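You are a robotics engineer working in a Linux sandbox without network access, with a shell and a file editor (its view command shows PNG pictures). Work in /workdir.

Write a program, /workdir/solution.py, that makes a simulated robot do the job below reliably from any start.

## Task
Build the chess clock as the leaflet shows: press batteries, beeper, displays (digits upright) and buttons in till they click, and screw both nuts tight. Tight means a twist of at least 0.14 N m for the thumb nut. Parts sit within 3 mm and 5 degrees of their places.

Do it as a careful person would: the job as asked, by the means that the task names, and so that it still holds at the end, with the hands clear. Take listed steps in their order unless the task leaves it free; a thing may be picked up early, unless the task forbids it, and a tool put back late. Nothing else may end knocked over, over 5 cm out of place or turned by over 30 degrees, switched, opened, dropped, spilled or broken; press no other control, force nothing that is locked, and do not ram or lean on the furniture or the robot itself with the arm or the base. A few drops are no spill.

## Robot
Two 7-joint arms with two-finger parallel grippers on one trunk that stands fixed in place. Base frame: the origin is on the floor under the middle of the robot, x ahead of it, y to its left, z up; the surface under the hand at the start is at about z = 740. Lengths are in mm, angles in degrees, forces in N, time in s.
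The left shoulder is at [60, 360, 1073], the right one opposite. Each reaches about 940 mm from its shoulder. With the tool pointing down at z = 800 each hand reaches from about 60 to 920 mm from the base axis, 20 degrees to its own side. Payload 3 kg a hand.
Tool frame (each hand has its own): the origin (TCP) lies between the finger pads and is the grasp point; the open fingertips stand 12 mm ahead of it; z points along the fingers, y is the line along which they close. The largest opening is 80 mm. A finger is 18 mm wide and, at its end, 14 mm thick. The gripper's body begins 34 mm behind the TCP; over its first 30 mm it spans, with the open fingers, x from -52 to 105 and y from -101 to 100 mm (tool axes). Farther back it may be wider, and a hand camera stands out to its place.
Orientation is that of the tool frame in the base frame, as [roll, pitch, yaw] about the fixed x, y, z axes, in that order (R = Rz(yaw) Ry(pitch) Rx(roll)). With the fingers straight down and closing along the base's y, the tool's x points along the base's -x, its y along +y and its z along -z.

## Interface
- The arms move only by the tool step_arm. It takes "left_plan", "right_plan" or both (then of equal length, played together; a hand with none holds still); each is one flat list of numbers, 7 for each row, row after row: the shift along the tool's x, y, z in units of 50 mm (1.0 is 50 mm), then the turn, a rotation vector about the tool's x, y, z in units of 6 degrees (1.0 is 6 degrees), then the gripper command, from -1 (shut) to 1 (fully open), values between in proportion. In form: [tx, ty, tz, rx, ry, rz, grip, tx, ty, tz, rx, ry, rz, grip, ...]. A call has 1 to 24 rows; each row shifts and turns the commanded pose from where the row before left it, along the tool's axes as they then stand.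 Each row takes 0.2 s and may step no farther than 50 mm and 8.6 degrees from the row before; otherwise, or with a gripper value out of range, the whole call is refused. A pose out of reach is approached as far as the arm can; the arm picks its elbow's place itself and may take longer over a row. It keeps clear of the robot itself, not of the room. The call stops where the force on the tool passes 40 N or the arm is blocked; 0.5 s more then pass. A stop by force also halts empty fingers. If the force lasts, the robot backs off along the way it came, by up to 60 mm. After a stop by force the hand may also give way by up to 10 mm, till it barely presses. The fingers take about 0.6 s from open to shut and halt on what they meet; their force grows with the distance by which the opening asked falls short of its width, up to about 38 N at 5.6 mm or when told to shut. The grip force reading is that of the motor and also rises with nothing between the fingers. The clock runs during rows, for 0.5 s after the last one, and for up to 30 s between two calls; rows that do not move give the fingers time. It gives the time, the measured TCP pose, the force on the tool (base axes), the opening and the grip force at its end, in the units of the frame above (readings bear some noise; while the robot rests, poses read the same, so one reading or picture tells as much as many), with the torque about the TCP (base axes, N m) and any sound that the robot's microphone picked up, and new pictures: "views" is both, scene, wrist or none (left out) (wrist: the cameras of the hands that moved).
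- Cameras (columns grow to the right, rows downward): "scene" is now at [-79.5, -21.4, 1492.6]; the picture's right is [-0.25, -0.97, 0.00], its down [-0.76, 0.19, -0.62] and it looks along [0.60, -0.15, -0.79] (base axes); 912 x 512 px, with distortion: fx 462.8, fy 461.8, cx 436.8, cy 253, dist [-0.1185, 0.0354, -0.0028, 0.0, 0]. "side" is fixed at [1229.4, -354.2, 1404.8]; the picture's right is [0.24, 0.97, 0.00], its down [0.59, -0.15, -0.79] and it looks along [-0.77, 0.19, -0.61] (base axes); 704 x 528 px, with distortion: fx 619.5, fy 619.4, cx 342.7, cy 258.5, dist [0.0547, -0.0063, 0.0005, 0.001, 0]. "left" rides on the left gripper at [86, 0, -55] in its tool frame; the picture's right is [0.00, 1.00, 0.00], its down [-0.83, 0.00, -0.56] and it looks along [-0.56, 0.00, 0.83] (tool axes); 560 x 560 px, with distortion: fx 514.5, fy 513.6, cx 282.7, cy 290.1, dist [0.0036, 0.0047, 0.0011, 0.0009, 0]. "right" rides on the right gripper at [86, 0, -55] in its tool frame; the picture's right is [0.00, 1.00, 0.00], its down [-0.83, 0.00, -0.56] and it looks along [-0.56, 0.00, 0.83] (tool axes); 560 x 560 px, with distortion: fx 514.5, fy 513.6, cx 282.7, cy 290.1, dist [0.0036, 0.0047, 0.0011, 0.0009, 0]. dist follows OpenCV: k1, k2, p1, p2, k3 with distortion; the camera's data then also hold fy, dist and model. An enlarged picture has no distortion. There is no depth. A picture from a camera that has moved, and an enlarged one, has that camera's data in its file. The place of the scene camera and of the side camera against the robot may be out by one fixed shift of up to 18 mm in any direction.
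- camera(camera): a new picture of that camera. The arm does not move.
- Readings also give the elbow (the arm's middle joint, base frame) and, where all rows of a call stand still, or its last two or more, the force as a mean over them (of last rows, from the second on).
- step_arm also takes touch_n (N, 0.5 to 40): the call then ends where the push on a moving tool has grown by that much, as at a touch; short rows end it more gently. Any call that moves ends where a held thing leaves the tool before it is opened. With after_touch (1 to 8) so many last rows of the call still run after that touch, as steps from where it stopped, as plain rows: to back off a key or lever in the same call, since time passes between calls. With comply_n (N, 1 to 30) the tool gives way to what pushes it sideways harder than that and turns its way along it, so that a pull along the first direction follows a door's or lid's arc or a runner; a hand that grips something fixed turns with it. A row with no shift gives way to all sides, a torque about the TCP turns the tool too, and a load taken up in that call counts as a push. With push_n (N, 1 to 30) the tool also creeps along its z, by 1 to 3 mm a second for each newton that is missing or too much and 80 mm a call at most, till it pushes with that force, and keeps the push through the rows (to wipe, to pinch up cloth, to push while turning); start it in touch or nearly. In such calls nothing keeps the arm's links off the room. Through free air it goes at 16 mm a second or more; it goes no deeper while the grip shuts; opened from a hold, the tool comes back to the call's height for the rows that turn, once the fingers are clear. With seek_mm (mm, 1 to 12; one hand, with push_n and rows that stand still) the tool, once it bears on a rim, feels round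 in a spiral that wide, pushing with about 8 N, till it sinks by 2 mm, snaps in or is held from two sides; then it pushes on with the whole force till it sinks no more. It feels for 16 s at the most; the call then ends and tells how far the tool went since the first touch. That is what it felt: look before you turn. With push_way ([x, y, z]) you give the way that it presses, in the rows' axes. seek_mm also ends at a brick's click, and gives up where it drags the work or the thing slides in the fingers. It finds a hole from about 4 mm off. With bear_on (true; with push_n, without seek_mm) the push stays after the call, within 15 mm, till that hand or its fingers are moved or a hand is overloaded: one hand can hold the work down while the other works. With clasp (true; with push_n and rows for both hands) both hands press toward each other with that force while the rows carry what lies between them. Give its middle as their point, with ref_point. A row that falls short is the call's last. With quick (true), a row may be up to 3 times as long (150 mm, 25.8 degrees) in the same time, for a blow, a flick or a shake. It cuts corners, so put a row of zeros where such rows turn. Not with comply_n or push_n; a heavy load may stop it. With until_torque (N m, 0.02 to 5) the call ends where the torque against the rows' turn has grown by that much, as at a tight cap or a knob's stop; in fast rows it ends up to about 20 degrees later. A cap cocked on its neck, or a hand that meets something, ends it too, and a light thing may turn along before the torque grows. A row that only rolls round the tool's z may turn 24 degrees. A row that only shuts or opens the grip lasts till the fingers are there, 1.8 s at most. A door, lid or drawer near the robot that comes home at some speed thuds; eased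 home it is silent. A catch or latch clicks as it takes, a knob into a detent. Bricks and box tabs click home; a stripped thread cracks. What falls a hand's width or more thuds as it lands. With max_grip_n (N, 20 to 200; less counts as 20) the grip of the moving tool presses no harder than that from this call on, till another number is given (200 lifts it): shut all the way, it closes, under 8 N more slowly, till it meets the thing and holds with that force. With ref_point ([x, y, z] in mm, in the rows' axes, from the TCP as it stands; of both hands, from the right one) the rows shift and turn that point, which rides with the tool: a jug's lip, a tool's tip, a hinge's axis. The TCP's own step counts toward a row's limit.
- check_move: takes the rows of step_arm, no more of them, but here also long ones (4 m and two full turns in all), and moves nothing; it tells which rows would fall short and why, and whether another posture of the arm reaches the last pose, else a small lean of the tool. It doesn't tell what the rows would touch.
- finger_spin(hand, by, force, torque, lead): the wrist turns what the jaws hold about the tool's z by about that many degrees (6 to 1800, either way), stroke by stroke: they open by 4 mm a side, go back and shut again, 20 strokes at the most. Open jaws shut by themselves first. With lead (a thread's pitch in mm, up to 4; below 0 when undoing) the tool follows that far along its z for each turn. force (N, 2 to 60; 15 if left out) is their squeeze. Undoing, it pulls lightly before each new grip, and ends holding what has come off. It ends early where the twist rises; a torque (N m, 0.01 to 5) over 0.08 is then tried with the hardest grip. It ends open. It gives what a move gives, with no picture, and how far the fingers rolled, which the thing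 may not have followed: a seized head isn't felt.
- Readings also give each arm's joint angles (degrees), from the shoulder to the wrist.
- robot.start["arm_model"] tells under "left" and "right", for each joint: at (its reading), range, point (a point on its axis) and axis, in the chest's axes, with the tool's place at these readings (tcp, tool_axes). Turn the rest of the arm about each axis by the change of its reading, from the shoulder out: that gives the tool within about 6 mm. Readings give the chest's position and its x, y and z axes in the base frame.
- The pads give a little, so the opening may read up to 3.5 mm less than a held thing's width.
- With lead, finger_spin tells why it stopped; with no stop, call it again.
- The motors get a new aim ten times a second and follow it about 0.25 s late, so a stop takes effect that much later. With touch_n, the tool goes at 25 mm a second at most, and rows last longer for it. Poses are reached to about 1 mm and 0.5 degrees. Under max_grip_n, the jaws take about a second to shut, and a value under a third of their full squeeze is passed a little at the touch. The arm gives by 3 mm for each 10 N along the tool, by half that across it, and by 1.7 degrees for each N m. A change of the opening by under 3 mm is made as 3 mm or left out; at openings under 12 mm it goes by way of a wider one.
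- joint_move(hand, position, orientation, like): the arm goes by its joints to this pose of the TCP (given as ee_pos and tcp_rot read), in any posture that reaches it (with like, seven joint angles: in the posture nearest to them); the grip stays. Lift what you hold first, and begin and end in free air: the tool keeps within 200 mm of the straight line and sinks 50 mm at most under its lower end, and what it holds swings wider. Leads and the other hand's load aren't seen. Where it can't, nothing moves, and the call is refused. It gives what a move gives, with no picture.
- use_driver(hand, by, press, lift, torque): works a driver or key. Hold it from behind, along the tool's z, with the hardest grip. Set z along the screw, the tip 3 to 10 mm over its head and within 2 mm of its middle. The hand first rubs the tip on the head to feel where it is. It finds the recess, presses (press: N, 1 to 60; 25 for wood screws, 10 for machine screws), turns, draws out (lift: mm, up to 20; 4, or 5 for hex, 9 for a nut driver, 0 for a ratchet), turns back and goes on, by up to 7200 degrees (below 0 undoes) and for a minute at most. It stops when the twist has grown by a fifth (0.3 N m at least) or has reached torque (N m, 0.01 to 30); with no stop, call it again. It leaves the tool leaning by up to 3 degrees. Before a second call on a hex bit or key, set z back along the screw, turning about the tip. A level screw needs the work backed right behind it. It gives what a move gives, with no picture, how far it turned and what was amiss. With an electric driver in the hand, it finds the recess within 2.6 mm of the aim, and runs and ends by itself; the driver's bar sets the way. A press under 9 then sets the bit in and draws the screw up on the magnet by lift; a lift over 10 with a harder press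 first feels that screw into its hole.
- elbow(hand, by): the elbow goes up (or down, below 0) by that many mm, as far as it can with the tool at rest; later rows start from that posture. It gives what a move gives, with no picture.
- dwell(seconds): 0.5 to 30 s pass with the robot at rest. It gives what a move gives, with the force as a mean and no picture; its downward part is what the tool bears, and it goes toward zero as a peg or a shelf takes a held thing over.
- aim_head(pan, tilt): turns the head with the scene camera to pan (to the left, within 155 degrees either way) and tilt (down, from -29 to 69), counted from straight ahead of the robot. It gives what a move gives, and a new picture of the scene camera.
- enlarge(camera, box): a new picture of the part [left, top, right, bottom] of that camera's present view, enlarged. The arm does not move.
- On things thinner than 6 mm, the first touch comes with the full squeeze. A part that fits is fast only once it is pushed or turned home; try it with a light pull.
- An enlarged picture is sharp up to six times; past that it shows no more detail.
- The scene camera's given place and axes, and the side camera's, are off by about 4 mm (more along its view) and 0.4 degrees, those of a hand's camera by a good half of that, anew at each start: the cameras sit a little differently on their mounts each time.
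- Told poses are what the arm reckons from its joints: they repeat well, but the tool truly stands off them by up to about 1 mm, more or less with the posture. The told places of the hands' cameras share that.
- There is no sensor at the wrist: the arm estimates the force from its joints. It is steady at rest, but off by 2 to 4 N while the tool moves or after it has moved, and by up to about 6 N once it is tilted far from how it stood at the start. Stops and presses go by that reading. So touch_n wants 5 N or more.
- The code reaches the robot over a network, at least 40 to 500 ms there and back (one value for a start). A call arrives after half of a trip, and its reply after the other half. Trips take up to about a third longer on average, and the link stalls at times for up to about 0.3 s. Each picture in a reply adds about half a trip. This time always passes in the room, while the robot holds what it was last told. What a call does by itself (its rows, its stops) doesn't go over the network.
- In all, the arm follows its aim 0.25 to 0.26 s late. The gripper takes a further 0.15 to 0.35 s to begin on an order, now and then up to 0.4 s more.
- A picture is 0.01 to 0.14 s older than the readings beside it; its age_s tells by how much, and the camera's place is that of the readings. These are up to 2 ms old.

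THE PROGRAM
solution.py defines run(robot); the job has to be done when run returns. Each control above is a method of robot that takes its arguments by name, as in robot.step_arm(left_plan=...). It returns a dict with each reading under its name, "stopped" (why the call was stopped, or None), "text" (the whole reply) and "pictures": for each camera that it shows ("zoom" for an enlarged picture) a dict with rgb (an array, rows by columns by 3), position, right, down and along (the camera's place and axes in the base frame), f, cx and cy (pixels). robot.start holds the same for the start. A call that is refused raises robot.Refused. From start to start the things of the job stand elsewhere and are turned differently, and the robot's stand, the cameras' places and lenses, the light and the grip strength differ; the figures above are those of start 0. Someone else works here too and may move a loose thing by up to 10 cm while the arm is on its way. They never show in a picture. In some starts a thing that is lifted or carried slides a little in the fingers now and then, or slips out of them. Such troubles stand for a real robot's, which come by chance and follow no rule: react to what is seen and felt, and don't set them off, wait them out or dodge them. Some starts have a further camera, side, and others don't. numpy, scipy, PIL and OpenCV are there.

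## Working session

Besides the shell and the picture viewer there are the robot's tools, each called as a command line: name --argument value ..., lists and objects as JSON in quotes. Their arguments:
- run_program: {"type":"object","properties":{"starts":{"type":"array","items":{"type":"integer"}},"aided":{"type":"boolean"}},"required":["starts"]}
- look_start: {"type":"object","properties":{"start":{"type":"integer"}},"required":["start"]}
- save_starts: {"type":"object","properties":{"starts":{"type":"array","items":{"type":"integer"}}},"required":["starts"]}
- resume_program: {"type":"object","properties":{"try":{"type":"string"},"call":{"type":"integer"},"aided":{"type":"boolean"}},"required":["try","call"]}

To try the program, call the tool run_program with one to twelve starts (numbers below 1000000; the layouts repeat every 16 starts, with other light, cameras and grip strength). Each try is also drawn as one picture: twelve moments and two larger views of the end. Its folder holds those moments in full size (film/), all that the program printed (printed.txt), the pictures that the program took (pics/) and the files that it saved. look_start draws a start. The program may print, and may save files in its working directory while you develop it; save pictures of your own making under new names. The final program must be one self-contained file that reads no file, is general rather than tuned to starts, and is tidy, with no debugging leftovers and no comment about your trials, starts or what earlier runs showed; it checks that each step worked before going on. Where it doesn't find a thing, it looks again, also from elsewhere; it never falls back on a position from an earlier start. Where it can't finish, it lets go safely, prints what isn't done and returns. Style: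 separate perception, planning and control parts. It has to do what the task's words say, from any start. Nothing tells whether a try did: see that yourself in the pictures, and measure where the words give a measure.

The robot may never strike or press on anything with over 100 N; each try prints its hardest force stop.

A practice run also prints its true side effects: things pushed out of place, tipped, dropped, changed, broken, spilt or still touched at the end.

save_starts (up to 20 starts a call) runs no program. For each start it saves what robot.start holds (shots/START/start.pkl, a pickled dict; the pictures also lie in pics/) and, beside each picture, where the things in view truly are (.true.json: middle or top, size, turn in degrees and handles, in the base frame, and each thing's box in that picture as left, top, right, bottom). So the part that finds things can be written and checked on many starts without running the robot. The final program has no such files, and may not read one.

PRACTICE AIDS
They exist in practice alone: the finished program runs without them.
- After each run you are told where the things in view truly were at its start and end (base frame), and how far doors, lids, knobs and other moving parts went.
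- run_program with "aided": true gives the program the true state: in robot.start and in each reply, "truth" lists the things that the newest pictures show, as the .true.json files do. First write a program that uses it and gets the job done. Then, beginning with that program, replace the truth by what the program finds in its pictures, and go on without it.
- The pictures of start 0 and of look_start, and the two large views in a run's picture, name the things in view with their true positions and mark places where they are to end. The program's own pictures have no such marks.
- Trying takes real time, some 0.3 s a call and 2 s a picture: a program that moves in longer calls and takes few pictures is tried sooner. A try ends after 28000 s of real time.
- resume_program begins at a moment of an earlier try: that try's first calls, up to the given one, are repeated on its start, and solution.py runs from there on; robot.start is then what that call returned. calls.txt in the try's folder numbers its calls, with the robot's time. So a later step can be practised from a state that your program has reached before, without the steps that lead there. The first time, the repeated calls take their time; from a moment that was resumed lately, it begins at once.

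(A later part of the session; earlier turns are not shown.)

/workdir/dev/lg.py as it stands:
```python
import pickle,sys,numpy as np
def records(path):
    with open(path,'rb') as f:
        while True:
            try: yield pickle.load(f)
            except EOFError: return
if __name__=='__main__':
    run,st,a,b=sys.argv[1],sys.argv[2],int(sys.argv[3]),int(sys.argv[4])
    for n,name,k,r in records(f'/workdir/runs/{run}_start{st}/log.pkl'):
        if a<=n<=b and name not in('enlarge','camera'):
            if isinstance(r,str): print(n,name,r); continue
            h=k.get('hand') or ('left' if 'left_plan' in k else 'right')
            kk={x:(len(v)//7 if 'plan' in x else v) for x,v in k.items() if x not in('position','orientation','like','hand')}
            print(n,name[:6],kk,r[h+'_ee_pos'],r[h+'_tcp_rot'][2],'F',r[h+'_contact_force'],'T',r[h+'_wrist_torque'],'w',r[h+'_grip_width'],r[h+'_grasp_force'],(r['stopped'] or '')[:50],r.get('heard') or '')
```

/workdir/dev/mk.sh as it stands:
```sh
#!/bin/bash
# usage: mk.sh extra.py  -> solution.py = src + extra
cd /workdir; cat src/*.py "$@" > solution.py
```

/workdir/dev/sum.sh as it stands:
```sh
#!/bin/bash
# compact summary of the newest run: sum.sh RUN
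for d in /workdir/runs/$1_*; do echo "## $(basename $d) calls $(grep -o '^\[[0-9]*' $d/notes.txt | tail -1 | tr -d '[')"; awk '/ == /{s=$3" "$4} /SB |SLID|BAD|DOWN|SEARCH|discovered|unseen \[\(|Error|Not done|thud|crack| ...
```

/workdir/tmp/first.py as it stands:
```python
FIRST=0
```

```bash
cd /workdir; for s in 1 12; do grep -v -E "swing|calib|survey|close" runs/046_start$s/notes.txt | cut -c1-130 | head -60; echo; done
```

```text
[62]  pick white plunger right 1 [599.0, -189.7, 758.5]
[71]  measured white plunger [597.9, -189.1, 758.5] tilt0.0 d [-0.1, 0.2, -0.1] sup [0.84, 0.85]
[79]  grip right white plunger 20.5 at [0.2, 0.0, 38.0] err [-0.1, 0.0, 0.0, 0.2, -0.2, -0.1]
[84]  held white plunger [-0.3, 0.3, -0.0, -0.0, -0.1, 0.0] sup0.83 
[88]  DOWN white plunger right at [ 610.  -140.   743.5], turned 90.0, tilted 54.0
[103] toppled at [ 610.7 -138.3  743.8], turned -73.4, tilted 74.0
[103]  pick white plunger right 9 [615.8, -155.4, 748.9]
[110]  measured white plunger [614.9, -155.1, 748.7] tilt74.0 d [0.2, 0.4, -0.3] sup [0.88, 0.81]
[118]  grip right white plunger 20.8 at [-30.6, 0.0, 5.9] err [-0.4, 0.1, 0.1, 0.1, -0.0, -0.1]
[122]  held white plunger [0.1, 0.2, -0.0, -0.0, -0.1, 0.0] sup0.88 
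[126]  DOWN white plunger right at [ 610. -140.  751.], turned -90.0, tilted 90.0
[126]  pick white plunger left 4 [610.0, -158.5, 751.0]
[135]  measured white plunger [610.9, -159.2, 749.7] tilt90.0 d [0.3, -0.5, -1.3] sup [0.74, 0.8]
[143]  grip left white plunger 6.8 at [12.2, 0.0, 8.2] err [-0.2, 0.2, -0.2, -0.0, 0.0, -0.3]
[144]  handover
[147]  held white plunger [0.0, 0.2, -0.2, -0.0, -0.6, 0.0] sup0.92 
[155]  across [0.1, 1.4, -0.1, 0.1, -0.2, -0.2] sup0.81
[160]  grip right white plunger 20.8 at [0.0, 0.0, 38.0] err [-0.1, -0.3, -0.0, -0.1, 0.2, 0.4]
[170]  held white plunger [0.4, 0.3, -0.3, -0.1, -0.1, -0.0] sup0.83 
[174]  DOWN white plunger right at [ 610. -150.  740.], turned -90.0, tilted 0.0
[174]  pick black plunger right 3 [428.7, -456.1, 758.5]
[183]  measured black plunger [428.8, -454.9, 758.4] tilt0.0 d [0.1, -0.2, -0.1] sup [0.57, 0.91]
[191]  grip right black plunger 20.5 at [-1.0, 0.0, 37.9] err [0.8, -0.5, 0.1, -0.1, 0.3, 0.1]
[195]  held black plunger [0.2, 0.1, -0.2, 0.0, -0.0, 0.0] sup0.81 
[199]  DOWN black plunger right at [ 610.  -210.   743.5], turned 90.0, tilted 54.0
[214] toppled at [ 604.3 -204.5  751.3], turned -96.0, tilted 78.3
[214]  pick black plunger right 13 [602.7, -222.5, 755.1]
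[222]  measured black plunger [607.6, -225.0, 748.9] tilt74.0 d [0.6, -0.2, 2.3] sup [0.73, 0.79]
[231]  grip right black plunger 10.8 at [-2.5, 31.0, 19.4] err [0.3, -0.3, -0.8, 0.0, -0.2, -0.0]
[235]  held black plunger [0.0, 0.2, -0.0, -0.1, 0.0, 0.1] sup0.82 
[239]  DOWN black plunger right at [ 610. -200.  751.], turned -90.0, tilted 90.0
[239]  pick black plunger right 6 [610.0, -218.5, 751.0]
[246]  measured black plunger [613.9, -222.5, 750.4] tilt90.0 d [0.2, -0.4, -0.3] sup [0.79, 0.82]
[254]  grip right black plunger 6.5 at [11.2, 0.0, 7.7] err [0.8, 0.6, 0.4, -0.1, 0.1, -0.3]
[255]  handover
[259]  held black plunger [1.0, 0.2, 0.3, 0.0, 0.1, -0.0] sup0.95 
[267]  across [0.4, 0.7, 0.1, 1.4, 0.1, -0.1] sup0.71
[272]  grip left black plunger 20.8 at [-0.1, 0.0, 38.1] err [0.0, 0.3, -0.1, -0.1, 0.1, -0.0]
[281]  held black plunger [1.5, 0.2, 0.8, 0.1, 0.5, -0.0] sup0.71 
[285]  DOWN black plunger left at [ 400. -100.  740.], turned -90.0, tilted 0.0
end

[53]  pick white plunger right 1 [735.7, -281.8, 758.5]
[60]  measured white plunger [734.3, -280.9, 758.5] tilt0.0 d [-0.1, -0.3, -0.0] sup [0.46, 0.89]
[68]  grip right white plunger 20.7 at [-0.3, 0.0, 37.6] err [0.2, 0.1, 0.4, 0.3, 0.1, 0.1]
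[73]  held white plunger [0.5, 0.2, -0.0, -0.1, -0.4, -0.0] sup0.90 
[77]  DOWN white plunger right at [ 710.  -280.   743.5], turned 90.0, tilted 54.0
[86] toppled at [ 713.5 -278.4  743.8], turned -91.8, tilted 74.0
[86]  pick white plunger right 9 [713.0, -296.2, 748.9]
[93]  measured white plunger [711.5, -295.3, 748.6] tilt74.0 d [0.1, -0.5, -0.5] sup [0.38, 0.88]
[101]  grip right white plunger 20.7 at [-31.0, 0.0, 5.7] err [-0.0, -0.3, 0.3, 0.0, -0.0, -0.1]
[106]  held white plunger [0.0, 0.1, -0.0, -0.0, -0.1, 0.0] sup0.88 
[110]  DOWN white plunger right at [620. -60. 751.], turned 90.0, tilted 90.0
[110]  pick white plunger right 3 [620.0, -41.5, 751.0]
[118]  measured white plunger [619.8, -42.1, 751.0] tilt90.0 d [-0.2, 0.4, 0.0] sup [0.88, 0.5]
[126]  grip right white plunger 6.9 at [12.4, 0.0, 7.9] err [-0.3, -0.2, 0.0, 0.0, -0.1, 0.3]
[127]  handover
[130]  held white plunger [0.4, 0.1, 0.1, -0.0, -0.0, -0.0] sup0.97 
[138]  across [0.4, 0.1, -0.4, 0.2, 0.2, -0.0] sup0.66
[143]  grip left white plunger 20.7 at [0.5, 0.0, 38.7] err [-0.4, 0.3, -0.7, -0.1, -0.2, 0.0]
[154]  held white plunger [0.4, -0.2, -0.1, 0.1, 0.1, -0.0] sup0.79 
[158]  DOWN white plunger left at [620. -50. 740.], turned -90.0, tilted 0.0
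[158]  pick black plunger left 1 [552.4, -51.8, 758.5]
[166]  measured black plunger [552.3, -52.2, 758.1] tilt0.0 d [-0.0, -0.1, -0.4] sup [0.32, 0.96]
[174]  grip left black plunger 20.7 at [-0.0, 0.0, 38.4] err [0.2, -0.5, -0.4, 0.1, -0.3, -0.1]
[178]  held black plunger [0.2, -0.1, -0.2, -0.0, -0.1, 0.0] sup0.87 
[182]  DOWN black plunger left at [550.  -30.  743.5], turned 90.0, tilted 54.0
[193] toppled at [544.5 -25.5 749.7], turned -86.9, tilted 81.5
[193]  pick black plunger right 13 [546.5, -43.7, 752.4]
[201]  measured black plunger [549.1, -44.9, 748.5] tilt74.0 d [-0.0, -0.0, -0.3] sup [0.77, 0.76]
[210]  grip right black plunger 10.8 at [2.5, 31.0, 18.6] err [-0.2, -0.7, -0.1, -0.2, -0.0, -0.2]
[214]  held black plunger [0.1, 0.3, -0.1, -0.2, -0.0, 0.1] sup0.75 
[218]  DOWN black plunger right at [550. -30. 751.], turned -90.0, tilted 90.0
[218]  pick black plunger left 8 [550.0, -48.5, 751.0]
[227]  measured black plunger [537.2, -53.7, 750.3] tilt90.0 d [0.3, -0.6, -0.5] sup [0.84, 0.85]
[235]  grip left black plunger 6.6 at [12.2, 0.0, 8.2] err [-0.2, 0.3, -0.2, -0.0, 0.1, -0.1]
[236]  handover
[239]  held black plunger [-0.1, -0.1, -0.1, -0.0, 0.0, 0.0] sup0.95 
[247]  across [-0.9, 1.2, -0.0, -0.3, 0.1, 0.1] sup0.73
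[252]  grip right black plunger 20.7 at [0.3, 0.0, 37.8] err [-0.2, 0.3, 0.2, 0.0, -0.1, 0.1]
[262]  held black plunger [-0.5, -0.0, -0.1, 0.1, 0.1, -0.0] sup0.76 
[266]  DOWN black plunger right at [540. -30. 740.], turned -90.0, tilted 0.0
end
```

```bash
cd /workdir; dev/mk.sh dev/debug.py tmp/first.py; python dev/unused.py
```

```text
long calibrate 36
```

run_program --starts '[64,65,68,69,74,75,79,82,83,87,88,103]' --aided true

```text
start 64: the program ran to its end; ended at 1957 s after 1051 calls; force stops 0; side effects: none; picture: runs/047_start64/film.png
truly, at the start (base frame, mm): clock case middle [690.0, -85.0, 764.0], turned 90.0 degrees; circuit board middle [441.0, 133.0, 755.0], turned 103.0 degrees; rocker bar middle [522.0, -280.0, 760.0], turned -90.0 degrees; clock cover middle [676.0, -288.0, 754.0], turned -74.0 degrees; white plunger middle [454.0, -529.0, 758.0], turned -108.0 degrees; black plunger middle [568.0, -211.0, 758.0], turned 171.0 degrees; battery middle [553.0, -32.0, 747.0], turned 137.0 degrees; battery middle [554.0, -147.0, 747.0], turned -3.0 degrees; beeper middle [495.0, -6.0, 747.0], turned 149.0 degrees; clock display middle [470.0, 250.0, 757.0], turned 166.0 degrees; clock display middle [586.0, 266.0, 758.0], turned 41.0 degrees; push button middle [511.0, -112.0, 746.0], turned -17.0 degrees; push button middle [396.0, -384.0, 746.0], turned -87.0 degrees; push button middle [443.0, -345.0, 754.0], turned -89.0 degrees; push button middle [613.0, -414.0, 746.0], turned 67.0 degrees; thumb nut middle [419.0, -121.0, 747.0], turned 83.0 degrees
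truly, at the end (base frame, mm): clock case middle [694.0, -86.0, 764.0], turned 88.0 degrees; circuit board middle [708.0, -86.0, 770.0], turned 88.0 degrees; rocker bar middle [660.0, -85.0, 770.0], turned -92.0 degrees; clock cover middle [694.0, -86.0, 780.0], turned 88.0 degrees; white plunger middle [658.0, -134.0, 794.0], turned -50.0 degrees; black plunger middle [663.0, -34.0, 793.0], turned -176.0 degrees; battery middle [706.0, -126.0, 755.0], turned 88.0 degrees; battery middle [709.0, -46.0, 755.0], turned 88.0 degrees; beeper middle [708.0, -86.0, 753.0], turned 147.0 degrees; clock display middle [695.0, -128.0, 773.0], turned 88.0 degrees; clock display middle [698.0, -44.0, 773.0], turned 88.0 degrees; push button middle [725.0, -126.0, 777.0], turned 95.0 degrees; push button middle [728.0, -48.0, 777.0], turned 172.0 degrees; push button middle [727.0, -74.0, 777.0], turned -50.0 degrees; push button middle [726.0, -100.0, 777.0], turned -26.0 degrees; thumb nut middle [728.0, -14.0, 788.0], turned 40.0 degrees
The chess clock is built.

start 65: the program ran to its end; ended at 1664 s after 849 calls; force stops 0; side effects: none; picture: runs/047_start65/film.png
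truly, at the start (base frame, mm): clock case middle [532.0, -36.0, 764.0], turned -176.0 degrees; circuit board middle [637.0, 248.0, 764.0], turned -95.0 degrees; rocker bar middle [522.0, -230.0, 760.0], turned -90.0 degrees; clock cover middle [725.0, -368.0, 754.0], turned -12.0 degrees; white plunger middle [598.0, -189.0, 758.0], turned -110.0 degrees; black plunger middle [429.0, -455.0, 758.0], turned -79.0 degrees; battery middle [601.0, 67.0, 747.0], turned 17.0 degrees; battery middle [406.0, -5.0, 747.0], turned 121.0 degrees; beeper middle [574.0, 184.0, 755.0], turned -108.0 degrees; clock display middle [531.0, 265.0, 760.0], turned -55.0 degrees; clock display middle [667.0, -79.0, 747.0], turned -112.0 degrees; push button middle [532.0, -459.0, 746.0], turned -120.0 degrees; push button middle [526.0, 63.0, 746.0], turned -156.0 degrees; push button middle [485.0, -457.0, 746.0], turned 55.0 degrees; push button middle [408.0, -505.0, 746.0], turned 171.0 degrees; thumb nut middle [604.0, -484.0, 747.0], turned -163.0 degrees
truly, at the end (base frame, mm): clock case middle [530.0, -42.0, 764.0], turned -175.0 degrees; circuit board middle [529.0, -28.0, 770.0], turned -175.0 degrees; rocker bar middle [533.0, -76.0, 770.0], turned -175.0 degrees; clock cover middle [530.0, -42.0, 780.0], turned -175.0 degrees; white plunger middle [583.0, -72.0, 794.0], turned -89.0 degrees; black plunger middle [483.0, -80.0, 793.0], turned -29.0 degrees; battery middle [489.0, -31.0, 755.0], turned 5.0 degrees; battery middle [568.0, -24.0, 755.0], turned 5.0 degrees; beeper middle [529.0, -28.0, 753.0], turned -73.0 degrees; clock display middle [572.0, -37.0, 773.0], turned -175.0 degrees; clock display middle [488.0, -44.0, 773.0], turned -175.0 degrees;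 push button middle [566.0, -7.0, 777.0], turned -84.0 degrees; push button middle [540.0, -9.0, 777.0], turned 145.0 degrees; push button middle [489.0, -14.0, 777.0], turned -129.0 degrees; push button middle [514.0, -11.0, 777.0], turned -129.0 degrees; thumb nut middle [600.0, -4.0, 788.0], turned 180.0 degrees
The chess clock is built.

start 68: the program ran to its end; ended at 1934 s after 878 calls; force stops 0; side effects: none; picture: runs/047_start68/film.png
truly, at the start (base frame, mm): clock case middle [610.0, -30.0, 764.0], turned -90.0 degrees; circuit board middle [599.0, 169.0, 763.0], turned -168.0 degrees; rocker bar middle [572.0, -230.0, 760.0], turned -90.0 degrees; clock cover middle [790.0, -337.0, 754.0], turned -30.0 degrees; white plunger middle [481.0, -50.0, 758.0], turned 117.0 degrees; black plunger middle [426.0, -258.0, 758.0], turned -174.0 degrees; battery middle [499.0, 58.0, 747.0], turned -48.0 degrees; battery middle [760.0, 169.0, 747.0], turned 135.0 degrees; beeper middle [516.0, -90.0, 747.0], turned 152.0 degrees; clock display middle [433.0, 202.0, 747.0], turned 110.0 degrees; clock display middle [698.0, 4.0, 747.0], turned 77.0 degrees; push button middle [760.0, -60.0, 746.0], turned -87.0 degrees; push button middle [541.0, -288.0, 754.0], turned -166.0 degrees; push button middle [548.0, -136.0, 746.0], turned -2.0 degrees; push button middle [690.0, -477.0, 746.0], turned -175.0 degrees; thumb nut middle [449.0, -437.0, 747.0], turned 173.0 degrees
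truly, at the end (base frame, mm): clock case middle [604.0, -30.0, 764.0], turned -89.0 degrees; circuit board middle [591.0, -30.0, 770.0], turned -89.0 degrees; rocker bar middle [638.0, -29.0, 770.0], turned -89.0 degrees; clock cover middle [604.0, -30.0, 780.0], turned -89.0 degrees; white plunger middle [638.0, 21.0, 794.0], turned 133.0 degrees; black plunger middle [639.0, -79.0, 793.0], turned -158.0 degrees; battery middle [591.0, -70.0, 755.0], turned -89.0 degrees; battery middle [589.0, 10.0, 755.0], turned 91.0 degrees; beeper middle [590.0, -30.0, 753.0], turned 107.0 degrees; clock display middle [604.0, -72.0, 773.0], turned -89.0 degrees; clock display middle [602.0, 12.0, 773.0], turned -89.0 degrees; push button middle [574.0, -69.0, 777.0], turned 23.0 degrees; push button middle [573.0, -17.0, 777.0], turned -132.0 degrees; push button middle [573.0, -43.0, 777.0], turned -28.0 degrees; push button middle [572.0, 9.0, 777.0], turned -1.0 degrees; thumb nut middle [574.0, -103.0, 788.0], turned 176.0 degrees
The chess clock is built.

start 69: the program ran to its end; ended at 1680 s after 891 calls; force stops 0; side effects: none; picture: runs/047_start69/film.png
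truly, at the start (base frame, mm): clock case middle [587.0, -93.0, 764.0], turned -87.0 degrees; circuit board middle [750.0, 259.0, 759.0], turned 14.0 degrees; rocker bar middle [572.0, -280.0, 760.0], turned -90.0 degrees; clock cover middle [726.0, -316.0, 754.0], turned -77.0 degrees; white plunger middle [601.0, -447.0, 766.0], turned -140.0 degrees; black plunger middle [651.0, -442.0, 758.0], turned 37.0 degrees; battery middle [465.0, 281.0, 747.0], turned 39.0 degrees; battery middle [554.0, 40.0, 747.0], turned 11.0 degrees; beeper middle [501.0, -156.0, 747.0], turned 67.0 degrees; clock display middle [510.0, 114.0, 751.0], turned -50.0 degrees; clock display middle [608.0, 121.0, 755.0], turned -19.0 degrees; push button middle [630.0, -330.0, 746.0], turned -166.0 degrees; push button middle [713.0, -52.0, 746.0], turned 108.0 degrees; push button middle [690.0, -147.0, 746.0], turned 5.0 degrees; push button middle [560.0, -534.0, 746.0], turned 48.0 degrees; thumb nut middle [444.0, -299.0, 747.0], turned 174.0 degrees
truly, at the end (base frame, mm): clock case middle [586.0, -98.0, 764.0], turned -87.0 degrees; circuit board middle [572.0, -99.0, 770.0], turned -87.0 degrees; rocker bar middle [620.0, -96.0, 770.0], turned -86.0 degrees; clock cover middle [586.0, -97.0, 780.0], turned -87.0 degrees; white plunger middle [617.0, -45.0, 793.0], turned -91.0 degrees; black plunger middle [624.0, -144.0, 794.0], turned -7.0 degrees; battery middle [570.0, -58.0, 755.0], turned 93.0 degrees; battery middle [574.0, -138.0, 755.0], turned 93.0 degrees; beeper middle [572.0, -98.0, 753.0], turned 83.0 degrees; clock display middle [586.0, -140.0, 773.0], turned -87.0 degrees; clock display middle [581.0, -56.0, 773.0], turned -87.0 degrees; push button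 middle [556.0, -139.0, 777.0], turned -163.0 degrees; push button middle [554.0, -113.0, 777.0], turned -44.0 degrees; push button middle [551.0, -61.0, 777.0], turned 4.0 degrees; push button middle [553.0, -87.0, 777.0], turned -137.0 degrees; thumb nut middle [558.0, -172.0, 788.0], turned -151.0 degrees
The chess clock is built.

start 74: the program ran to its end; ended at 1947 s after 848 calls; force stops 0; side effects: none; picture: runs/047_start74/film.png
truly, at the start (base frame, mm): clock case middle [660.0, -30.0, 764.0], turned -90.0 degrees; circuit board middle [789.0, 167.0, 752.0], turned 78.0 degrees; rocker bar middle [609.0, -219.0, 760.0], turned -91.0 degrees; clock cover middle [802.0, -305.0, 754.0], turned -106.0 degrees; white plunger middle [569.0, -235.0, 766.0], turned -15.0 degrees; black plunger middle [618.0, -482.0, 758.0], turned -115.0 degrees; battery middle [613.0, 137.0, 754.0], turned -96.0 degrees; battery middle [653.0, 143.0, 755.0], turned 76.0 degrees; beeper middle [756.0, 344.0, 755.0], turned 22.0 degrees; clock display middle [509.0, 187.0, 747.0], turned -106.0 degrees; clock display middle [761.0, -64.0, 747.0], turned 167.0 degrees; push button middle [573.0, 97.0, 746.0], turned -101.0 degrees; push button middle [628.0, -324.0, 754.0], turned 89.0 degrees; push button middle [737.0, -168.0, 746.0], turned -58.0 degrees; push button middle [699.0, -149.0, 746.0], turned 120.0 degrees; thumb nut middle [561.0, -96.0, 747.0], turned -134.0 degrees
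truly, at the end (base frame, mm): clock case middle [661.0, -31.0, 764.0], turned -91.0 degrees; circuit board middle [648.0, -32.0, 770.0], turned -91.0 degrees; rocker bar middle [695.0, -32.0, 770.0], turned -91.0 degrees; clock cover middle [662.0, -31.0, 780.0], turned -91.0 degrees; white plunger middle [697.0, 19.0, 793.0], turned -1.0 degrees; black plunger middle [696.0, -80.0, 794.0], turned -71.0 degrees; battery middle [647.0, -71.0, 755.0], turned -91.0 degrees; battery middle [648.0, 9.0, 755.0], turned 90.0 degrees; beeper middle [647.0, -31.0, 753.0], turned -24.0 degrees; clock display middle [660.0, 10.0, 773.0], turned -91.0 degrees; clock display middle [659.0, -74.0, 773.0], turned -91.0 degrees; push button middle [630.0, 8.0, 777.0], turned 3.0 degrees; push button middle [629.0, -70.0, 777.0], turned -54.0 degrees; push button middle [630.0, -44.0, 777.0], turned -47.0 degrees; push button middle [630.0, -18.0, 777.0], turned -137.0 degrees; thumb nut middle [628.0, -104.0, 788.0], turned -133.0 degrees
The chess clock is built.

start 75: the program ran to its end; ended at 1677 s after 897 calls; force stops 0; side effects: none; picture: runs/047_start75/film.png
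truly, at the start (base frame, mm): clock case middle [553.0, -17.0, 764.0], turned 177.0 degrees; circuit board middle [728.0, 108.0, 747.0], turned -110.0 degrees; rocker bar middle [572.0, -180.0, 760.0], turned -90.0 degrees; clock cover middle [705.0, -201.0, 754.0], turned -95.0 degrees; white plunger middle [651.0, -331.0, 758.0], turned 138.0 degrees; black plunger middle [802.0, -254.0, 758.0], turned 166.0 degrees; battery middle [617.0, 401.0, 755.0], turned -25.0 degrees; battery middle [528.0, 307.0, 755.0], turned -14.0 degrees; beeper middle [597.0, 102.0, 747.0], turned -93.0 degrees; clock display middle [753.0, 279.0, 751.0], turned 139.0 degrees; clock display middle [519.0, 171.0, 752.0], turned -124.0 degrees; push button middle [529.0, 104.0, 746.0], turned -177.0 degrees; push button middle [440.0, -223.0, 746.0], turned 153.0 degrees; push button middle [533.0, -438.0, 746.0], turned 171.0 degrees; push button middle [436.0, -160.0, 746.0], turned -89.0 degrees; thumb nut middle [622.0, -334.0, 750.0], turned -91.0 degrees
truly, at the end (base frame, mm): clock case middle [553.0, -18.0, 764.0], turned 175.0 degrees; circuit board middle [554.0, -4.0, 770.0], turned 176.0 degrees; rocker bar middle [551.0, -51.0, 770.0], turned 176.0 degrees; clock cover middle [553.0, -17.0, 780.0], turned 176.0 degrees; white plunger middle [600.0, -55.0, 794.0], turned -167.0 degrees; black plunger middle [501.0, -47.0, 793.0], turned -169.0 degrees; battery middle [514.0, -1.0, 755.0], turned -4.0 degrees; battery middle [594.0, -7.0, 755.0], turned -4.0 degrees; beeper middle [554.0, -4.0, 753.0], turned -22.0 degrees; clock display middle [595.0, -19.0, 773.0], turned 176.0 degrees; clock display middle [511.0, -13.0, 773.0], turned 176.0 degrees; push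 button middle [594.0, 11.0, 777.0], turned 83.0 degrees; push button middle [516.0, 17.0, 777.0], turned -106.0 degrees; push button middle [568.0, 13.0, 777.0], turned -53.0 degrees; push button middle [542.0, 15.0, 777.0], turned -165.0 degrees; thumb nut middle [483.0, 20.0, 788.0], turned 178.0 degrees
The chess clock is built.

start 79: the program ran to its end; ended at 1917 s after 870 calls; force stops 0; side effects: none; picture: runs/047_start79/film.png
truly, at the start (base frame, mm): clock case middle [671.0, 12.0, 764.0], turned -178.0 degrees; circuit board middle [719.0, 171.0, 759.0], turned -59.0 degrees; rocker bar middle [586.0, -163.0, 760.0], turned -91.0 degrees; clock cover middle [724.0, -242.0, 754.0], turned -90.0 degrees; white plunger middle [458.0, -210.0, 758.0], turned 103.0 degrees; black plunger middle [563.0, -431.0, 758.0], turned -92.0 degrees; battery middle [454.0, 116.0, 747.0], turned -116.0 degrees; battery middle [526.0, 38.0, 747.0], turned -136.0 degrees; beeper middle [559.0, 329.0, 755.0], turned 164.0 degrees; clock display middle [522.0, 249.0, 755.0], turned -91.0 degrees; clock display middle [581.0, 414.0, 747.0], turned -19.0 degrees; push button middle [462.0, 242.0, 746.0], turned -125.0 degrees; push button middle [553.0, -111.0, 754.0], turned -19.0 degrees; push button middle [736.0, -399.0, 746.0], turned -2.0 degrees; push button middle [450.0, -36.0, 746.0], turned 74.0 degrees; thumb nut middle [662.0, -119.0, 747.0], turned 177.0 degrees
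truly, at the end (base frame, mm): clock case middle [667.0, 11.0, 764.0], turned -176.0 degrees; circuit board middle [666.0, 25.0, 770.0], turned -176.0 degrees; rocker bar middle [670.0, -23.0, 770.0], turned -176.0 degrees; clock cover middle [667.0, 11.0, 780.0], turned -176.0 degrees; white plunger middle [719.0, -19.0, 794.0], turned 107.0 degrees; black plunger middle [620.0, -26.0, 793.0], turned -43.0 degrees; battery middle [626.0, 22.0, 755.0], turned 4.0 degrees; battery middle [706.0, 28.0, 755.0], turned 4.0 degrees; beeper middle [666.0, 25.0, 753.0], turned -162.0 degrees; clock display middle [625.0, 10.0, 773.0], turned -176.0 degrees; clock display middle [709.0, 16.0, 773.0], turned -176.0 degrees; push button middle [652.0, 42.0, 777.0], turned 49.0 degrees; push button middle [626.0, 40.0, 777.0], turned 95.0 degrees; push button middle [704.0, 46.0, 777.0], turned -84.0 degrees; push button middle [678.0, 44.0, 777.0], turned 136.0 degrees; thumb nut middle [592.0, 38.0, 788.0], turned 105.0 degrees
The chess clock is built.

start 82: the program ran to its end; ended at 2682 s after 1096 calls; force stops 0; side effects: none; picture: runs/047_start82/film.png
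truly, at the start (base frame, mm): clock case middle [790.0, -53.0, 764.0], turned -90.0 degrees; circuit board middle [846.0, 225.0, 753.0], turned -174.0 degrees; rocker bar middle [672.0, -280.0, 760.0], turned -90.0 degrees; clock cover middle [838.0, -382.0, 754.0], turned 37.0 degrees; white plunger middle [604.0, -532.0, 758.0], turned -100.0 degrees; black plunger middle [836.0, -245.0, 758.0], turned -58.0 degrees; battery middle [677.0, 29.0, 747.0], turned -177.0 degrees; battery middle [562.0, 32.0, 747.0], turned 160.0 degrees; beeper middle [697.0, -18.0, 747.0], turned -23.0 degrees; clock display middle [583.0, -85.0, 747.0], turned 78.0 degrees; clock display middle [694.0, -152.0, 747.0], turned 40.0 degrees; push button middle [532.0, -428.0, 746.0], turned 120.0 degrees; push button middle [616.0, -161.0, 746.0], turned -18.0 degrees; push button middle [627.0, -238.0, 754.0], turned -147.0 degrees; push button middle [754.0, -220.0, 746.0], turned 133.0 degrees; thumb nut middle [645.0, -36.0, 747.0], turned 122.0 degrees
truly, at the end (base frame, mm): clock case middle [606.0, -30.0, 764.0], turned -88.0 degrees; circuit board middle [591.0, -30.0, 770.0], turned -88.0 degrees; rocker bar middle [639.0, -28.0, 770.0], turned -88.0 degrees; clock cover middle [606.0, -30.0, 780.0], turned -87.0 degrees; white plunger middle [637.0, 21.0, 794.0], turned -52.0 degrees; black plunger middle [642.0, -78.0, 793.0], turned -25.0 degrees; battery middle [590.0, 10.0, 755.0], turned -87.0 degrees; battery middle [593.0, -70.0, 755.0], turned 92.0 degrees; beeper middle [592.0, -30.0, 753.0], turned 38.0 degrees; clock display middle [601.0, 12.0, 773.0], turned -88.0 degrees; clock display middle [605.0, -72.0, 773.0], turned -88.0 degrees; push button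 middle [575.0, -70.0, 777.0], turned 134.0 degrees; push button middle [573.0, -18.0, 777.0], turned -133.0 degrees; push button middle [574.0, -44.0, 777.0], turned -45.0 degrees; push button middle [572.0, 8.0, 777.0], turned 0.0 degrees; thumb nut middle [571.0, 42.0, 788.0], turned 73.0 degrees
The chess clock is built.

start 83: the program ran to its end; ended at 2293 s after 1013 calls; force stops 0; side effects: none; picture: runs/047_start83/film.png
truly, at the start (base frame, mm): clock case middle [746.0, -32.0, 764.0], turned -89.0 degrees; circuit board middle [648.0, 426.0, 756.0], turned -82.0 degrees; rocker bar middle [622.0, -180.0, 760.0], turned -90.0 degrees; clock cover middle [752.0, -234.0, 754.0], turned 108.0 degrees; white plunger middle [476.0, -236.0, 758.0], turned 15.0 degrees; black plunger middle [648.0, -370.0, 766.0], turned -95.0 degrees; battery middle [563.0, 125.0, 747.0], turned -77.0 degrees; battery middle [667.0, 108.0, 747.0], turned -19.0 degrees; beeper middle [506.0, -59.0, 747.0], turned -112.0 degrees; clock display middle [509.0, 386.0, 755.0], turned -18.0 degrees; clock display middle [729.0, 222.0, 752.0], turned 147.0 degrees; push button middle [728.0, 112.0, 746.0], turned 170.0 degrees; push button middle [588.0, 20.0, 746.0], turned -117.0 degrees; push button middle [484.0, 74.0, 746.0], turned 125.0 degrees; push button middle [835.0, -86.0, 746.0], turned -35.0 degrees; thumb nut middle [586.0, -22.0, 747.0], turned 154.0 degrees
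truly, at the end (base frame, mm): clock case middle [617.0, -14.0, 764.0], turned -161.0 degrees; circuit board middle [612.0, -2.0, 770.0], turned -161.0 degrees; rocker bar middle [628.0, -47.0, 770.0], turned -161.0 degrees; clock cover middle [617.0, -14.0, 780.0], turned -161.0 degrees; white plunger middle [676.0, -30.0, 793.0], turned 33.0 degrees; black plunger middle [581.0, -62.0, 794.0], turned -22.0 degrees; battery middle [650.0, 12.0, 755.0], turned -161.0 degrees; battery middle [574.0, -14.0, 755.0], turned -161.0 degrees; beeper middle [612.0, -1.0, 753.0], turned -125.0 degrees; clock display middle [576.0, -26.0, 773.0], turned -161.0 degrees; clock display middle [656.0, 1.0, 773.0], turned -161.0 degrees; push button middle [594.0, 11.0, 777.0], turned 64.0 degrees; push button middle [618.0, 20.0, 777.0], turned -166.0 degrees; push button middle [643.0, 28.0, 777.0], turned -73.0 degrees; push button middle [569.0, 3.0, 777.0], turned 32.0 degrees; thumb nut middle [676.0, 40.0, 788.0], turned 92.0 degrees
The chess clock is built.

start 87: the program ran to its end; ended at 1919 s after 990 calls; force stops 0; side effects: none; picture: runs/047_start87/film.png
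truly, at the start (base frame, mm): clock case middle [725.0, 7.0, 764.0], turned -90.0 degrees; circuit board middle [738.0, 198.0, 763.0], turned -67.0 degrees; rocker bar middle [672.0, -180.0, 760.0], turned -90.0 degrees; clock cover middle [877.0, -284.0, 754.0], turned -22.0 degrees; white plunger middle [813.0, -111.0, 758.0], turned 172.0 degrees; black plunger middle [857.0, -135.0, 758.0], turned 147.0 degrees; battery middle [586.0, 404.0, 747.0], turned -18.0 degrees; battery middle [594.0, 242.0, 755.0], turned 49.0 degrees; beeper middle [630.0, -11.0, 747.0], turned -134.0 degrees; clock display middle [839.0, 238.0, 747.0], turned -75.0 degrees; clock display middle [534.0, 194.0, 747.0], turned -105.0 degrees; push button middle [825.0, -49.0, 746.0], turned 12.0 degrees; push button middle [616.0, -61.0, 746.0], turned -1.0 degrees; push button middle [574.0, 5.0, 746.0], turned -136.0 degrees; push button middle [622.0, 31.0, 746.0], turned 13.0 degrees; thumb nut middle [628.0, -312.0, 755.0], turned -54.0 degrees
truly, at the end (base frame, mm): clock case middle [616.0, 25.0, 764.0], turned -1.0 degrees; circuit board middle [616.0, 11.0, 770.0], turned -2.0 degrees; rocker bar middle [617.0, 59.0, 770.0], turned 179.0 degrees; clock cover middle [616.0, 25.0, 780.0], turned -1.0 degrees; white plunger middle [567.0, 60.0, 794.0], turned -152.0 degrees; black plunger middle [667.0, 58.0, 793.0], turned -179.0 degrees; battery middle [576.0, 12.0, 755.0], turned -1.0 degrees; battery middle [656.0, 10.0, 755.0], turned 178.0 degrees; beeper middle [616.0, 11.0, 753.0], turned 91.0 degrees; clock display middle [659.0, 22.0, 773.0], turned -2.0 degrees; clock display middle [575.0, 24.0, 773.0], turned -2.0 degrees; push button middle [655.0, -8.0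, 777.0], turned -46.0 degrees; push button middle [629.0, -8.0, 777.0], turned -139.0 degrees; push button middle [603.0, -7.0, 777.0], turned -8.0 degrees; push button middle [577.0, -6.0, 777.0], turned -88.0 degrees; thumb nut middle [688.0, -9.0, 788.0], turned -80.0 degrees
The chess clock is built.

start 88: the program ran to its end; ended at 2251 s after 1046 calls; force stops 0; side effects: none; picture: runs/047_start88/film.png
truly, at the start (base frame, mm): clock case middle [801.0, 42.0, 764.0], turned -89.0 degrees; circuit board middle [609.0, 403.0, 757.0], turned 166.0 degrees; rocker bar middle [682.0, -83.0, 760.0], turned -91.0 degrees; clock cover middle [818.0, -204.0, 754.0], turned -110.0 degrees; white plunger middle [628.0, -159.0, 766.0], turned 104.0 degrees; black plunger middle [658.0, 151.0, 758.0], turned -2.0 degrees; battery middle [869.0, 219.0, 747.0], turned -107.0 degrees; battery middle [524.0, 189.0, 747.0], turned 102.0 degrees; beeper middle [711.0, 118.0, 747.0], turned -83.0 degrees; clock display middle [577.0, 43.0, 747.0], turned 19.0 degrees; clock display middle [588.0, 237.0, 754.0], turned -131.0 degrees; push button middle [650.0, -18.0, 754.0], turned -142.0 degrees; push button middle [677.0, 45.0, 746.0], turned -42.0 degrees; push button middle [683.0, -356.0, 746.0], turned -103.0 degrees; push button middle [653.0, -266.0, 754.0], turned 164.0 degrees; thumb nut middle [623.0, -317.0, 747.0], turned 123.0 degrees
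truly, at the end (base frame, mm): clock case middle [580.0, 88.0, 764.0], turned -89.0 degrees; circuit board middle [566.0, 88.0, 770.0], turned -89.0 degrees; rocker bar middle [615.0, 89.0, 770.0], turned -88.0 degrees; clock cover middle [581.0, 89.0, 780.0], turned -89.0 degrees; white plunger middle [615.0, 139.0, 794.0], turned 135.0 degrees; black plunger middle [615.0, 39.0, 793.0], turned -32.0 degrees; battery middle [566.0, 128.0, 755.0], turned 91.0 degrees; battery middle [567.0, 48.0, 755.0], turned -89.0 degrees; beeper middle [566.0, 88.0, 753.0], turned -112.0 degrees; clock display middle [577.0, 130.0, 773.0], turned -89.0 degrees; clock display middle [579.0, 46.0, 773.0], turned -89.0 degrees; push button middle [548.0, 101.0, 777.0], turned -112.0 degrees; push button middle [549.0, 75.0, 777.0], turned -40.0 degrees; push button middle [548.0, 127.0, 777.0], turned 0.0 degrees; push button middle [549.0, 49.0, 777.0], turned -99.0 degrees; thumb nut middle [550.0, 15.0, 788.0], turned 136.0 degrees
The chess clock is built.

start 103: the program ran to its end; ended at 2333 s after 1095 calls; force stops 0; side effects: none; picture: runs/047_start103/film.png
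truly, at the start (base frame, mm): clock case middle [725.0, 7.0, 764.0], turned -90.0 degrees; circuit board middle [738.0, 198.0, 763.0], turned -67.0 degrees; rocker bar middle [672.0, -180.0, 760.0], turned -90.0 degrees; clock cover middle [877.0, -284.0, 754.0], turned -22.0 degrees; white plunger middle [813.0, -111.0, 758.0], turned 172.0 degrees; black plunger middle [857.0, -135.0, 758.0], turned 147.0 degrees; battery middle [586.0, 404.0, 747.0], turned -18.0 degrees; battery middle [594.0, 242.0, 755.0], turned 49.0 degrees; beeper middle [630.0, -11.0, 747.0], turned -134.0 degrees; clock display middle [839.0, 238.0, 747.0], turned -75.0 degrees; clock display middle [534.0, 194.0, 747.0], turned -105.0 degrees; push button middle [825.0, -49.0, 746.0], turned 12.0 degrees; push button middle [616.0, -61.0, 746.0], turned -1.0 degrees; push button middle [574.0, 5.0, 746.0], turned -136.0 degrees; push button middle [622.0, 31.0, 746.0], turned 13.0 degrees; thumb nut middle [628.0, -312.0, 755.0], turned -54.0 degrees
truly, at the end (base frame, mm): clock case middle [618.0, 23.0, 764.0], turned 1.0 degrees; circuit board middle [619.0, 9.0, 770.0], turned 2.0 degrees; rocker bar middle [618.0, 57.0, 770.0], turned -179.0 degrees; clock cover middle [618.0, 23.0, 780.0], turned 1.0 degrees; white plunger middle [568.0, 56.0, 794.0], turned -142.0 degrees; black plunger middle [668.0, 58.0, 793.0], turned 163.0 degrees; battery middle [578.0, 8.0, 755.0], turned 1.0 degrees; battery middle [658.0, 10.0, 755.0], turned -179.0 degrees; beeper middle [618.0, 9.0, 753.0], turned -101.0 degrees; clock display middle [661.0, 22.0, 773.0], turned 2.0 degrees; clock display middle [577.0, 20.0, 773.0], turned 2.0 degrees; push button middle [658.0, -8.0, 777.0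], turned 79.0 degrees; push button middle [632.0, -9.0, 777.0], turned -135.0 degrees; push button middle [580.0, -10.0, 777.0], turned 107.0 degrees; push button middle [606.0, -9.0, 777.0], turned -11.0 degrees; thumb nut middle [692.0, -8.0, 788.0], turned -85.0 degrees
The chess clock is built.
```

```bash
cd /workdir; dev/sum.sh 047 140 | grep -v -E "DOWN|SLID"; python dev/nuts.py 047 | cut -c1-200 | head -30
```

```text
## 047_start103 calls 1093
  : [138]  survey unseen [('rocker bar', 1)]
  board : [349]  SB the board does not go in
  board : [402]  SB the board does not go in
  board : [421]  survey unseen [('rocker bar', 1)]
  rocker bar: [772]  SEARCH rocker bar
  rocker bar: [785]  discovered rocker bar [671.2, -178.4, 760.0] 0
## 047_start64 calls 1049
  button 1: [270]  SB the button has slid in the fingers
  button 1: [296]  SB the left arm was stopped: stopped in row 18 (left hand): the held thing left the tool; the commanded pose is now the measured one
  button 2: [432]  SB the right arm was stopped: stopped in row 6 (right hand): the held thing left the tool; the commanded pose is now the measured one
  button 4: [648]  SB the right arm was stopped: stopped in row 7 (right hand): the held thing left the tool; the commanded pose is now the measured one
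  button 4: [665]  SB there is no room for the fingers round the button
## 047_start65 calls 847
  right display: [241]  SB the display is not where it was
  button 2: [357]  SB there is no room for the fingers round the button
## 047_start68 calls 876
  button 4: [455]  SB the button is not where it was
## 047_start69 calls 889
  beeper : [132]  SB the fingers closed to 0.0 mm on the beeper
  cover : [587]  SB the right arm was stopped: stopped in row 5 (right hand): the held thing left the tool; the commanded pose is now the measured one
  black plunger: [818]    ! step_arm thud stopped in row 11 (right hand): the held thing left the tool; the commanded pose is now the measured one
  black plunger: [818]  SB the right arm was stopped: stopped in row 11 (right hand): the held thing left the tool; the commanded pose is now the measured on
## 047_start74 calls 846
  beeper : [119]  SB there is no room for the fingers round the beeper
## 047_start75 calls 895
  right display: [232]  SB the display is not where it was
  right display: [242]  survey unseen [('rocker bar', 1)]
  button 2: [330]  discovered rocker bar [415.0, -485.0, 752.0] 0
  button 4: [468]  SB there is no room for the fingers round the button
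  button 4: [478]  survey unseen [('rocker bar', 1)]
  button 4: [490]  SB there is no room for the fingers round the button
  button 4: [500]  survey unseen [('rocker bar', 1)]
  rocker bar: [550]  SEARCH rocker bar
  rocker bar: [557]  discovered rocker bar [570.5, -177.6, 759.9] 0
## 047_start79 calls 868
  : [11]  survey unseen [('rocker bar', 1)]
  right display: [224]  SB the display is not where it was
  right nut: [758]  SB the right nut does not get tight
## 047_start82 calls 1094
  right battery: [327]  SB the right battery does not click
## 047_start83 calls 1011
  right battery: [182]  SB the left arm was stopped: stopped in row 5 (left hand): the held thing left the tool; the commanded pose is now the measured one
  right nut: [858]  SB the right nut does not come down
  black plunger: [966]  SB the right arm was stopped: stopped in row 7 (right hand): the held thing left the tool; the commanded pose is now the measured one
## 047_start87 calls 988
  cover : [635]  SB the right arm was stopped: stopped in row 13 (right hand): the held thing left the tool; the commanded pose is now the measured on
  white plunger: [860]  SB the right arm was stopped: stopped in row 4 (right hand): the held thing left the tool; the commanded pose is now the measured one
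  black plunger: [922]    ! step_arm thud stopped in row 13 (right hand): the held thing left the tool; the commanded pose is now the measured one
  black plunger: [922]  SB the right arm was stopped: stopped in row 13 (right hand): the held thing left the tool; the commanded pose is now the measured on
## 047_start88 calls 1044
  left battery: [189]  SB the battery is not where it was
runs/047_start103 
  [889] spin 1040.0/7 spin 1080.0/7 spin 522.0/8! 
      tw0.35 row None w18.8/19.0 g42.4 z800.0->797.8 yaw-30 T0.27,0.37,0.24 F13.2 
      tw0.28 row 8 w18.8/18.6 g41.8 z799.8->797.8 yaw-21 T0.27,0.16,0.17 F1.7 
  [965] spin 1030.0/7 spin 990.0/7 spin 454.0/6! 
      tw0.35 row None w18.6/18.8 g42.6 z799.9->797.7 yaw-30 T0.19,0.22,0.13 F10.5 
      tw0.28 row None w18.8/19.0 g41.8 z799.5->797.2 yaw-30 T0.07,0.22,0.13 F11.6 
      tw0.22 row 4 w18.8/18.6 g41.9 z799.2->798.5 yaw-10 T-0.04,-0.12,-0.03 F1.1
runs/047_start64 
  [833] spin 1060.0/7 spin 1010.0/7 spin 132.0/3! 
      tw0.35 row None w18.8/18.8 g33.6 z799.5->796.6 yaw-30 T0.2,0.24,0.15 F10.1 
      tw0.28 row None w18.8/18.8 g33.0 z799.3->795.7 yaw-30 T0.09,0.12,0.03 F11.7 
      tw0.22 row 3 w18.8/18.8 g33.1 z800.4->800.1 yaw-2 T-0.04,0.04,0.1 F0.3 
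  [920] spin 1060.0/7 spin 980.0/6 spin 120.0/3! 
      tw0.35 row None w18.8/18.8 g33.5 z799.3->796.0 yaw-30 T0.04,0.14,0.13 F10.2 
      tw0.28 row None w18.8/18.8 g32.8 z799.2->795.7 yaw-30 T-0.11,0.06,-0.01 F9.0 
      tw0.22 row 3 w18.8/18.8 g33.4 z799.1->798.6 yaw-5 T-0.04,-0.06,0.0 F1.5
runs/047_start65 
  [645] spin 1040.0/7 spin 1000.0/7 spin 137.0/4! 
      tw0.35 row None w18.9/18.9 g41.9 z800.0->799.5 yaw-29 T0.12,0.3,0.03 F11.1 
      tw0.28 row 2 w18.9/18.9 g41.9 z800.0->800.0 yaw-1 T0.01,-0.14,0.03 F4.3 
  [721] spin 1050.0/7 spin 1080.0/7 spin 286.0/8! 
      tw0.35 row None w18.9/18.7 g42.1 z800.0->798.9 yaw-29 T0.21,0.5,0.17 F13.5 
      tw0.28 row 10 w18.6/18.7 g41.9 z800.0->798.6 yaw-28 T0.18,-0.13,-0.01 F2.7
runs/047_start68 
  [652] spin 1080.0/7 spin 1060.0/7 spin 790.0/6 spin 123.0/3! 
      tw0.35 row None w18.8/18.8 g39.2 z799.7->797.9 yaw-30 T0.08,0.09,0.13 F13.0 
      tw0.28 row 4 w18.8/18.8 g38.5 z799.3->799.0 yaw-8 T0.07,0.11,0.13 F2.6 
  [745] spin 1080.0/7 spin 1080.0/7 spin 760.0/7 spin 225.0/7! 
      tw0.35 row None w18.9/18.9 g38.6 z800.3->797.7 yaw-30 T-0.12,0.08,-0.05 F11.1 
```

```bash
cd /workdir; cat src/66_fitter.py; cat src/27_slots.py
```

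```text
class Fitter:
    """Puts the part that a hand holds into its place in the clock."""

    AROUND = list(itertools.product(range(-4, 5), repeat=2))
    ALONG = [(0, 0), (1, 0), (-1, 0), (2, 0), (-2, 0), (3, 0), (-3, 0)]
    TRIES = 21
    PITCH = 0.8                             # of the nuts' thread
    TWISTS = (0.35, 0.28, 0.22)             # N m; well over the 0.14 asked for, as the reading is noisy

    def __init__(self, crew, inspector, handler):
        self.crew, self.inspector, self.handler, self.world = crew, inspector, handler, crew.world
        self.clicked = set()

    def placement(self, arm, slot):
        placement = self.crew.planner().placement(arm, arm.load, slot)
        if placement is None:
            raise Setback(f"the {slot.name} cannot be put in as it is held")
        return placement.pose

    def align(self, arm, slot):
        """Brings the load over its slot; returns its place and the case's frame."""
        clock = self.world.clock
        place = self.placement(arm, slot)
        lookout = self.crew.planner().clock_lookout(arm, arm.load.tool_for(clock.pose @ place), clock.pose(place.p))
        if lookout is None:
            raise Setback("there is no room to look at the clock")
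        self.crew.travel(arm, lookout)
        self.inspector.check_load(arm)
        views = self.inspector.find_clock(arm)
        tool = arm.load.tool_for(clock.pose @ place)
        arm.move(tool.lifted(90), tool.lifted(slot.entry + 20))
        self.inspector.check_load(arm)
        return place, self.world.guided_frame(self.inspector.find_clock(arm, views), slot.base)

    def lower(self, arm, slot, tool, frame):
        """Lets the load down into its guides; where it meets their rims, it tries round the deepest spot so far."""
        spots, deepest, least = list(self.ALONG if slot.kind is BATTERY else self.AROUND), (0, 0), np.inf
        arm.glide(tool.lifted(slot.entry + 2.5), -Z_AXIS)
        for attempt in range(min(len(spots), self.TRIES)):
            spot = spots.pop(int(np.linalg.norm(np.subtract(spots, deepest), axis=1).argmin()))
            if attempt:
                beside = tool.shifted(0.7 * frame.R @ [*spot, 0]).lifted(arm.height_over(tool))
                arm.move(arm.aim.lifted(5), beside.lifted(5), beside.lifted(2), shift=1.5)
            arm.feel(-(arm.height_over(tool) + 3.5) * Z_AXIS, 6, 1.2)
            if arm.height_over(tool) < slot.catch:
                return
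            if arm.height_over(tool) < least - 1.5:
                deepest, least = spot, arm.height_over(tool)
        raise Setback(f"the {slot.name} does not go in")

    def press(self, arm, slot, forces):
        """Presses harder and harder till the part clicks."""
        for force in forces:
            if not self.crew.link.clicks:
                with contextlib.suppress(Setback):
                    arm.feel(-(slot.catch + 2 + force / 2) * Z_AXIS, force, 1.0)
        if self.crew.link.clicks:
            self.clicked.add(slot)

    def spin(self, arm):
        """Gives the nut between the fingers three turns and leaves it; tells whether it has come down."""
        stopped = arm.command("finger_spin", None, hand=arm.name, by=1080, force=15, torque=0.2, lead=self.PITCH)
        arm.load, arm.opening = None, max(arm.width, 28)
        arm.move(arm.aim.lifted(25), shift=6)
        return arm.expect(stopped, "twist")

    def insert(self, arm, slot):
        """Puts the load in and lets go of it."""
        place, frame = self.align(arm, slot)
        self.crew.link.clicks = 0
        self.lower(arm, slot, arm.load.tool_for(frame @ place), frame)
        self.world.seat(slot, place)
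        if slot.kind is NUT:
            self.spin(arm)
            return
        if slot.kind in CLICKING:
            self.press(arm, slot, (12, 20, 28))
        self.handler.release(arm)

    def reach_for(self, slot, height, opening):
        """Brings a hand to a height over a seated part's top, by a new picture; returns its arm."""
        clock, point = self.world.clock, slot.top + height * Z_AXIS
        arm = self.crew.bring_over(clock.pose(point), opening, 50)
        self.inspector.find_clock(arm)
        self.handler.reach_in(arm, Pose(clock.pose(point), arm.aim.R), 15)
        return arm

    def settle(self, slot):
        """Makes sure that a part sits in its place, and presses it home if it has not clicked yet."""
        if slot not in self.clicked and not self.inspector.check_seat(slot):
            self.world.seat(slot, None)
            raise Setback(f"the {slot.name} does not sit in its place")
        if slot.kind in CLICKING and slot not in self.clicked:
            arm = self.reach_for(slot, FINGERTIP + slot.catch + 1, 0)
            self.crew.link.clicks = 0
            self.press(arm, slot, (20, 28, 34))
            arm.move(arm.pose.lifted(25), shift=6)
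            if slot not in self.clicked:
                self.world.seat(slot, None)
                raise Setback(f"the {slot.name} does not click")

    def tighten(self, slot):
        """Screws a nut down and gives it a last twist, bearing on it so that the clock does not turn."""
        if not any(self.spin(self.reach_for(slot, 6.8, 30)) for _ in range(6)):
            raise Setback(f"the {slot.name} does not come down")
        for torque in self.TWISTS:
            arm = self.reach_for(slot, 4.3, 30)
            arm.set_opening(0)
            gripped = arm.width > 16
            rows = [arm.aim @ flat_pose([0, 0, 0], angle) for angle in range(3, 31, 3)]
            stopped = arm.play(rows, until_torque=torque, push_n=12) if gripped else ""
            arm.aim = arm.pose
            self.handler.release(arm, 11)
            if arm.expect(stopped, "torque"):
                return
        raise Setback(f"the {slot.name} does not get tight")


class Slot:
    """A part's place in the case's frame."""

    def __init__(self, name, kind, place, entry, catch, base, rot=None):
        self.name, self.kind, self.pose = name, kind, Pose(place, rot)
        self.entry = entry                  # how far above its place it first meets a guide
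        self.catch = catch                  # lower than this, it has passed all the guides' rims
        self.base = base                    # the kind of part that bears those guides
        self.top = np.r_[place[:2], self.pose(kind.shape.corners)[:, 2].max()]

    @property
    def variants(self):
        """The poses in this place that come to the same."""
        upright = self.kind.round and self.pose.tilt < 1
        step = 15 if upright else 180 if self.kind in (BATTERY, ROCKER) else 360
        return [Pose(self.pose.p, turn([0, 0, yaw]) @ self.pose.R) for yaw in range(0, 360, step)]


SIDES = (("left", -1), ("right", 1))
SLOTS = [
    *(Slot(f"{name} battery", BATTERY, [side * 40, -14, 14.7], 13, 7.5, CASE, turn([0, 90, 0]))
      for name, side in SIDES),
    Slot("beeper", BEEPER, [0, -14, 6], 4, 2.3, CASE),
    Slot("board", BOARD, [0, -14, 23], 26, 1.6, CASE),
    *(Slot(f"{name} display", DISPLAY, [side * 42, -2, 25], 3.5, 2.9, BOARD) for name, side in SIDES),
    *(Slot(f"button {number}", BUTTON, [x, -32, 25], 7, 4, BOARD) for number, x in enumerate((-39, -13, 13, 39), 1)),
    Slot("rocker bar", ROCKER, [0, 34, 29.8], 10, 2, CASE),
    Slot("cover", COVER, [0, 0, 26], 23, 2.3, CASE),
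    *(Slot(f"{name} nut", NUT, [side * 73, -32, 41], 8, 6, CASE) for name, side in SIDES),
    Slot("white plunger", WHITE_PLUNGER, [-50, 34, 35], 19, 4, COVER),
    Slot("black plunger", BLACK_PLUNGER, [50, 34, 35], 19, 4, COVER),
]
CLICKING = (BEEPER, BATTERY, DISPLAY, BUTTON)
```

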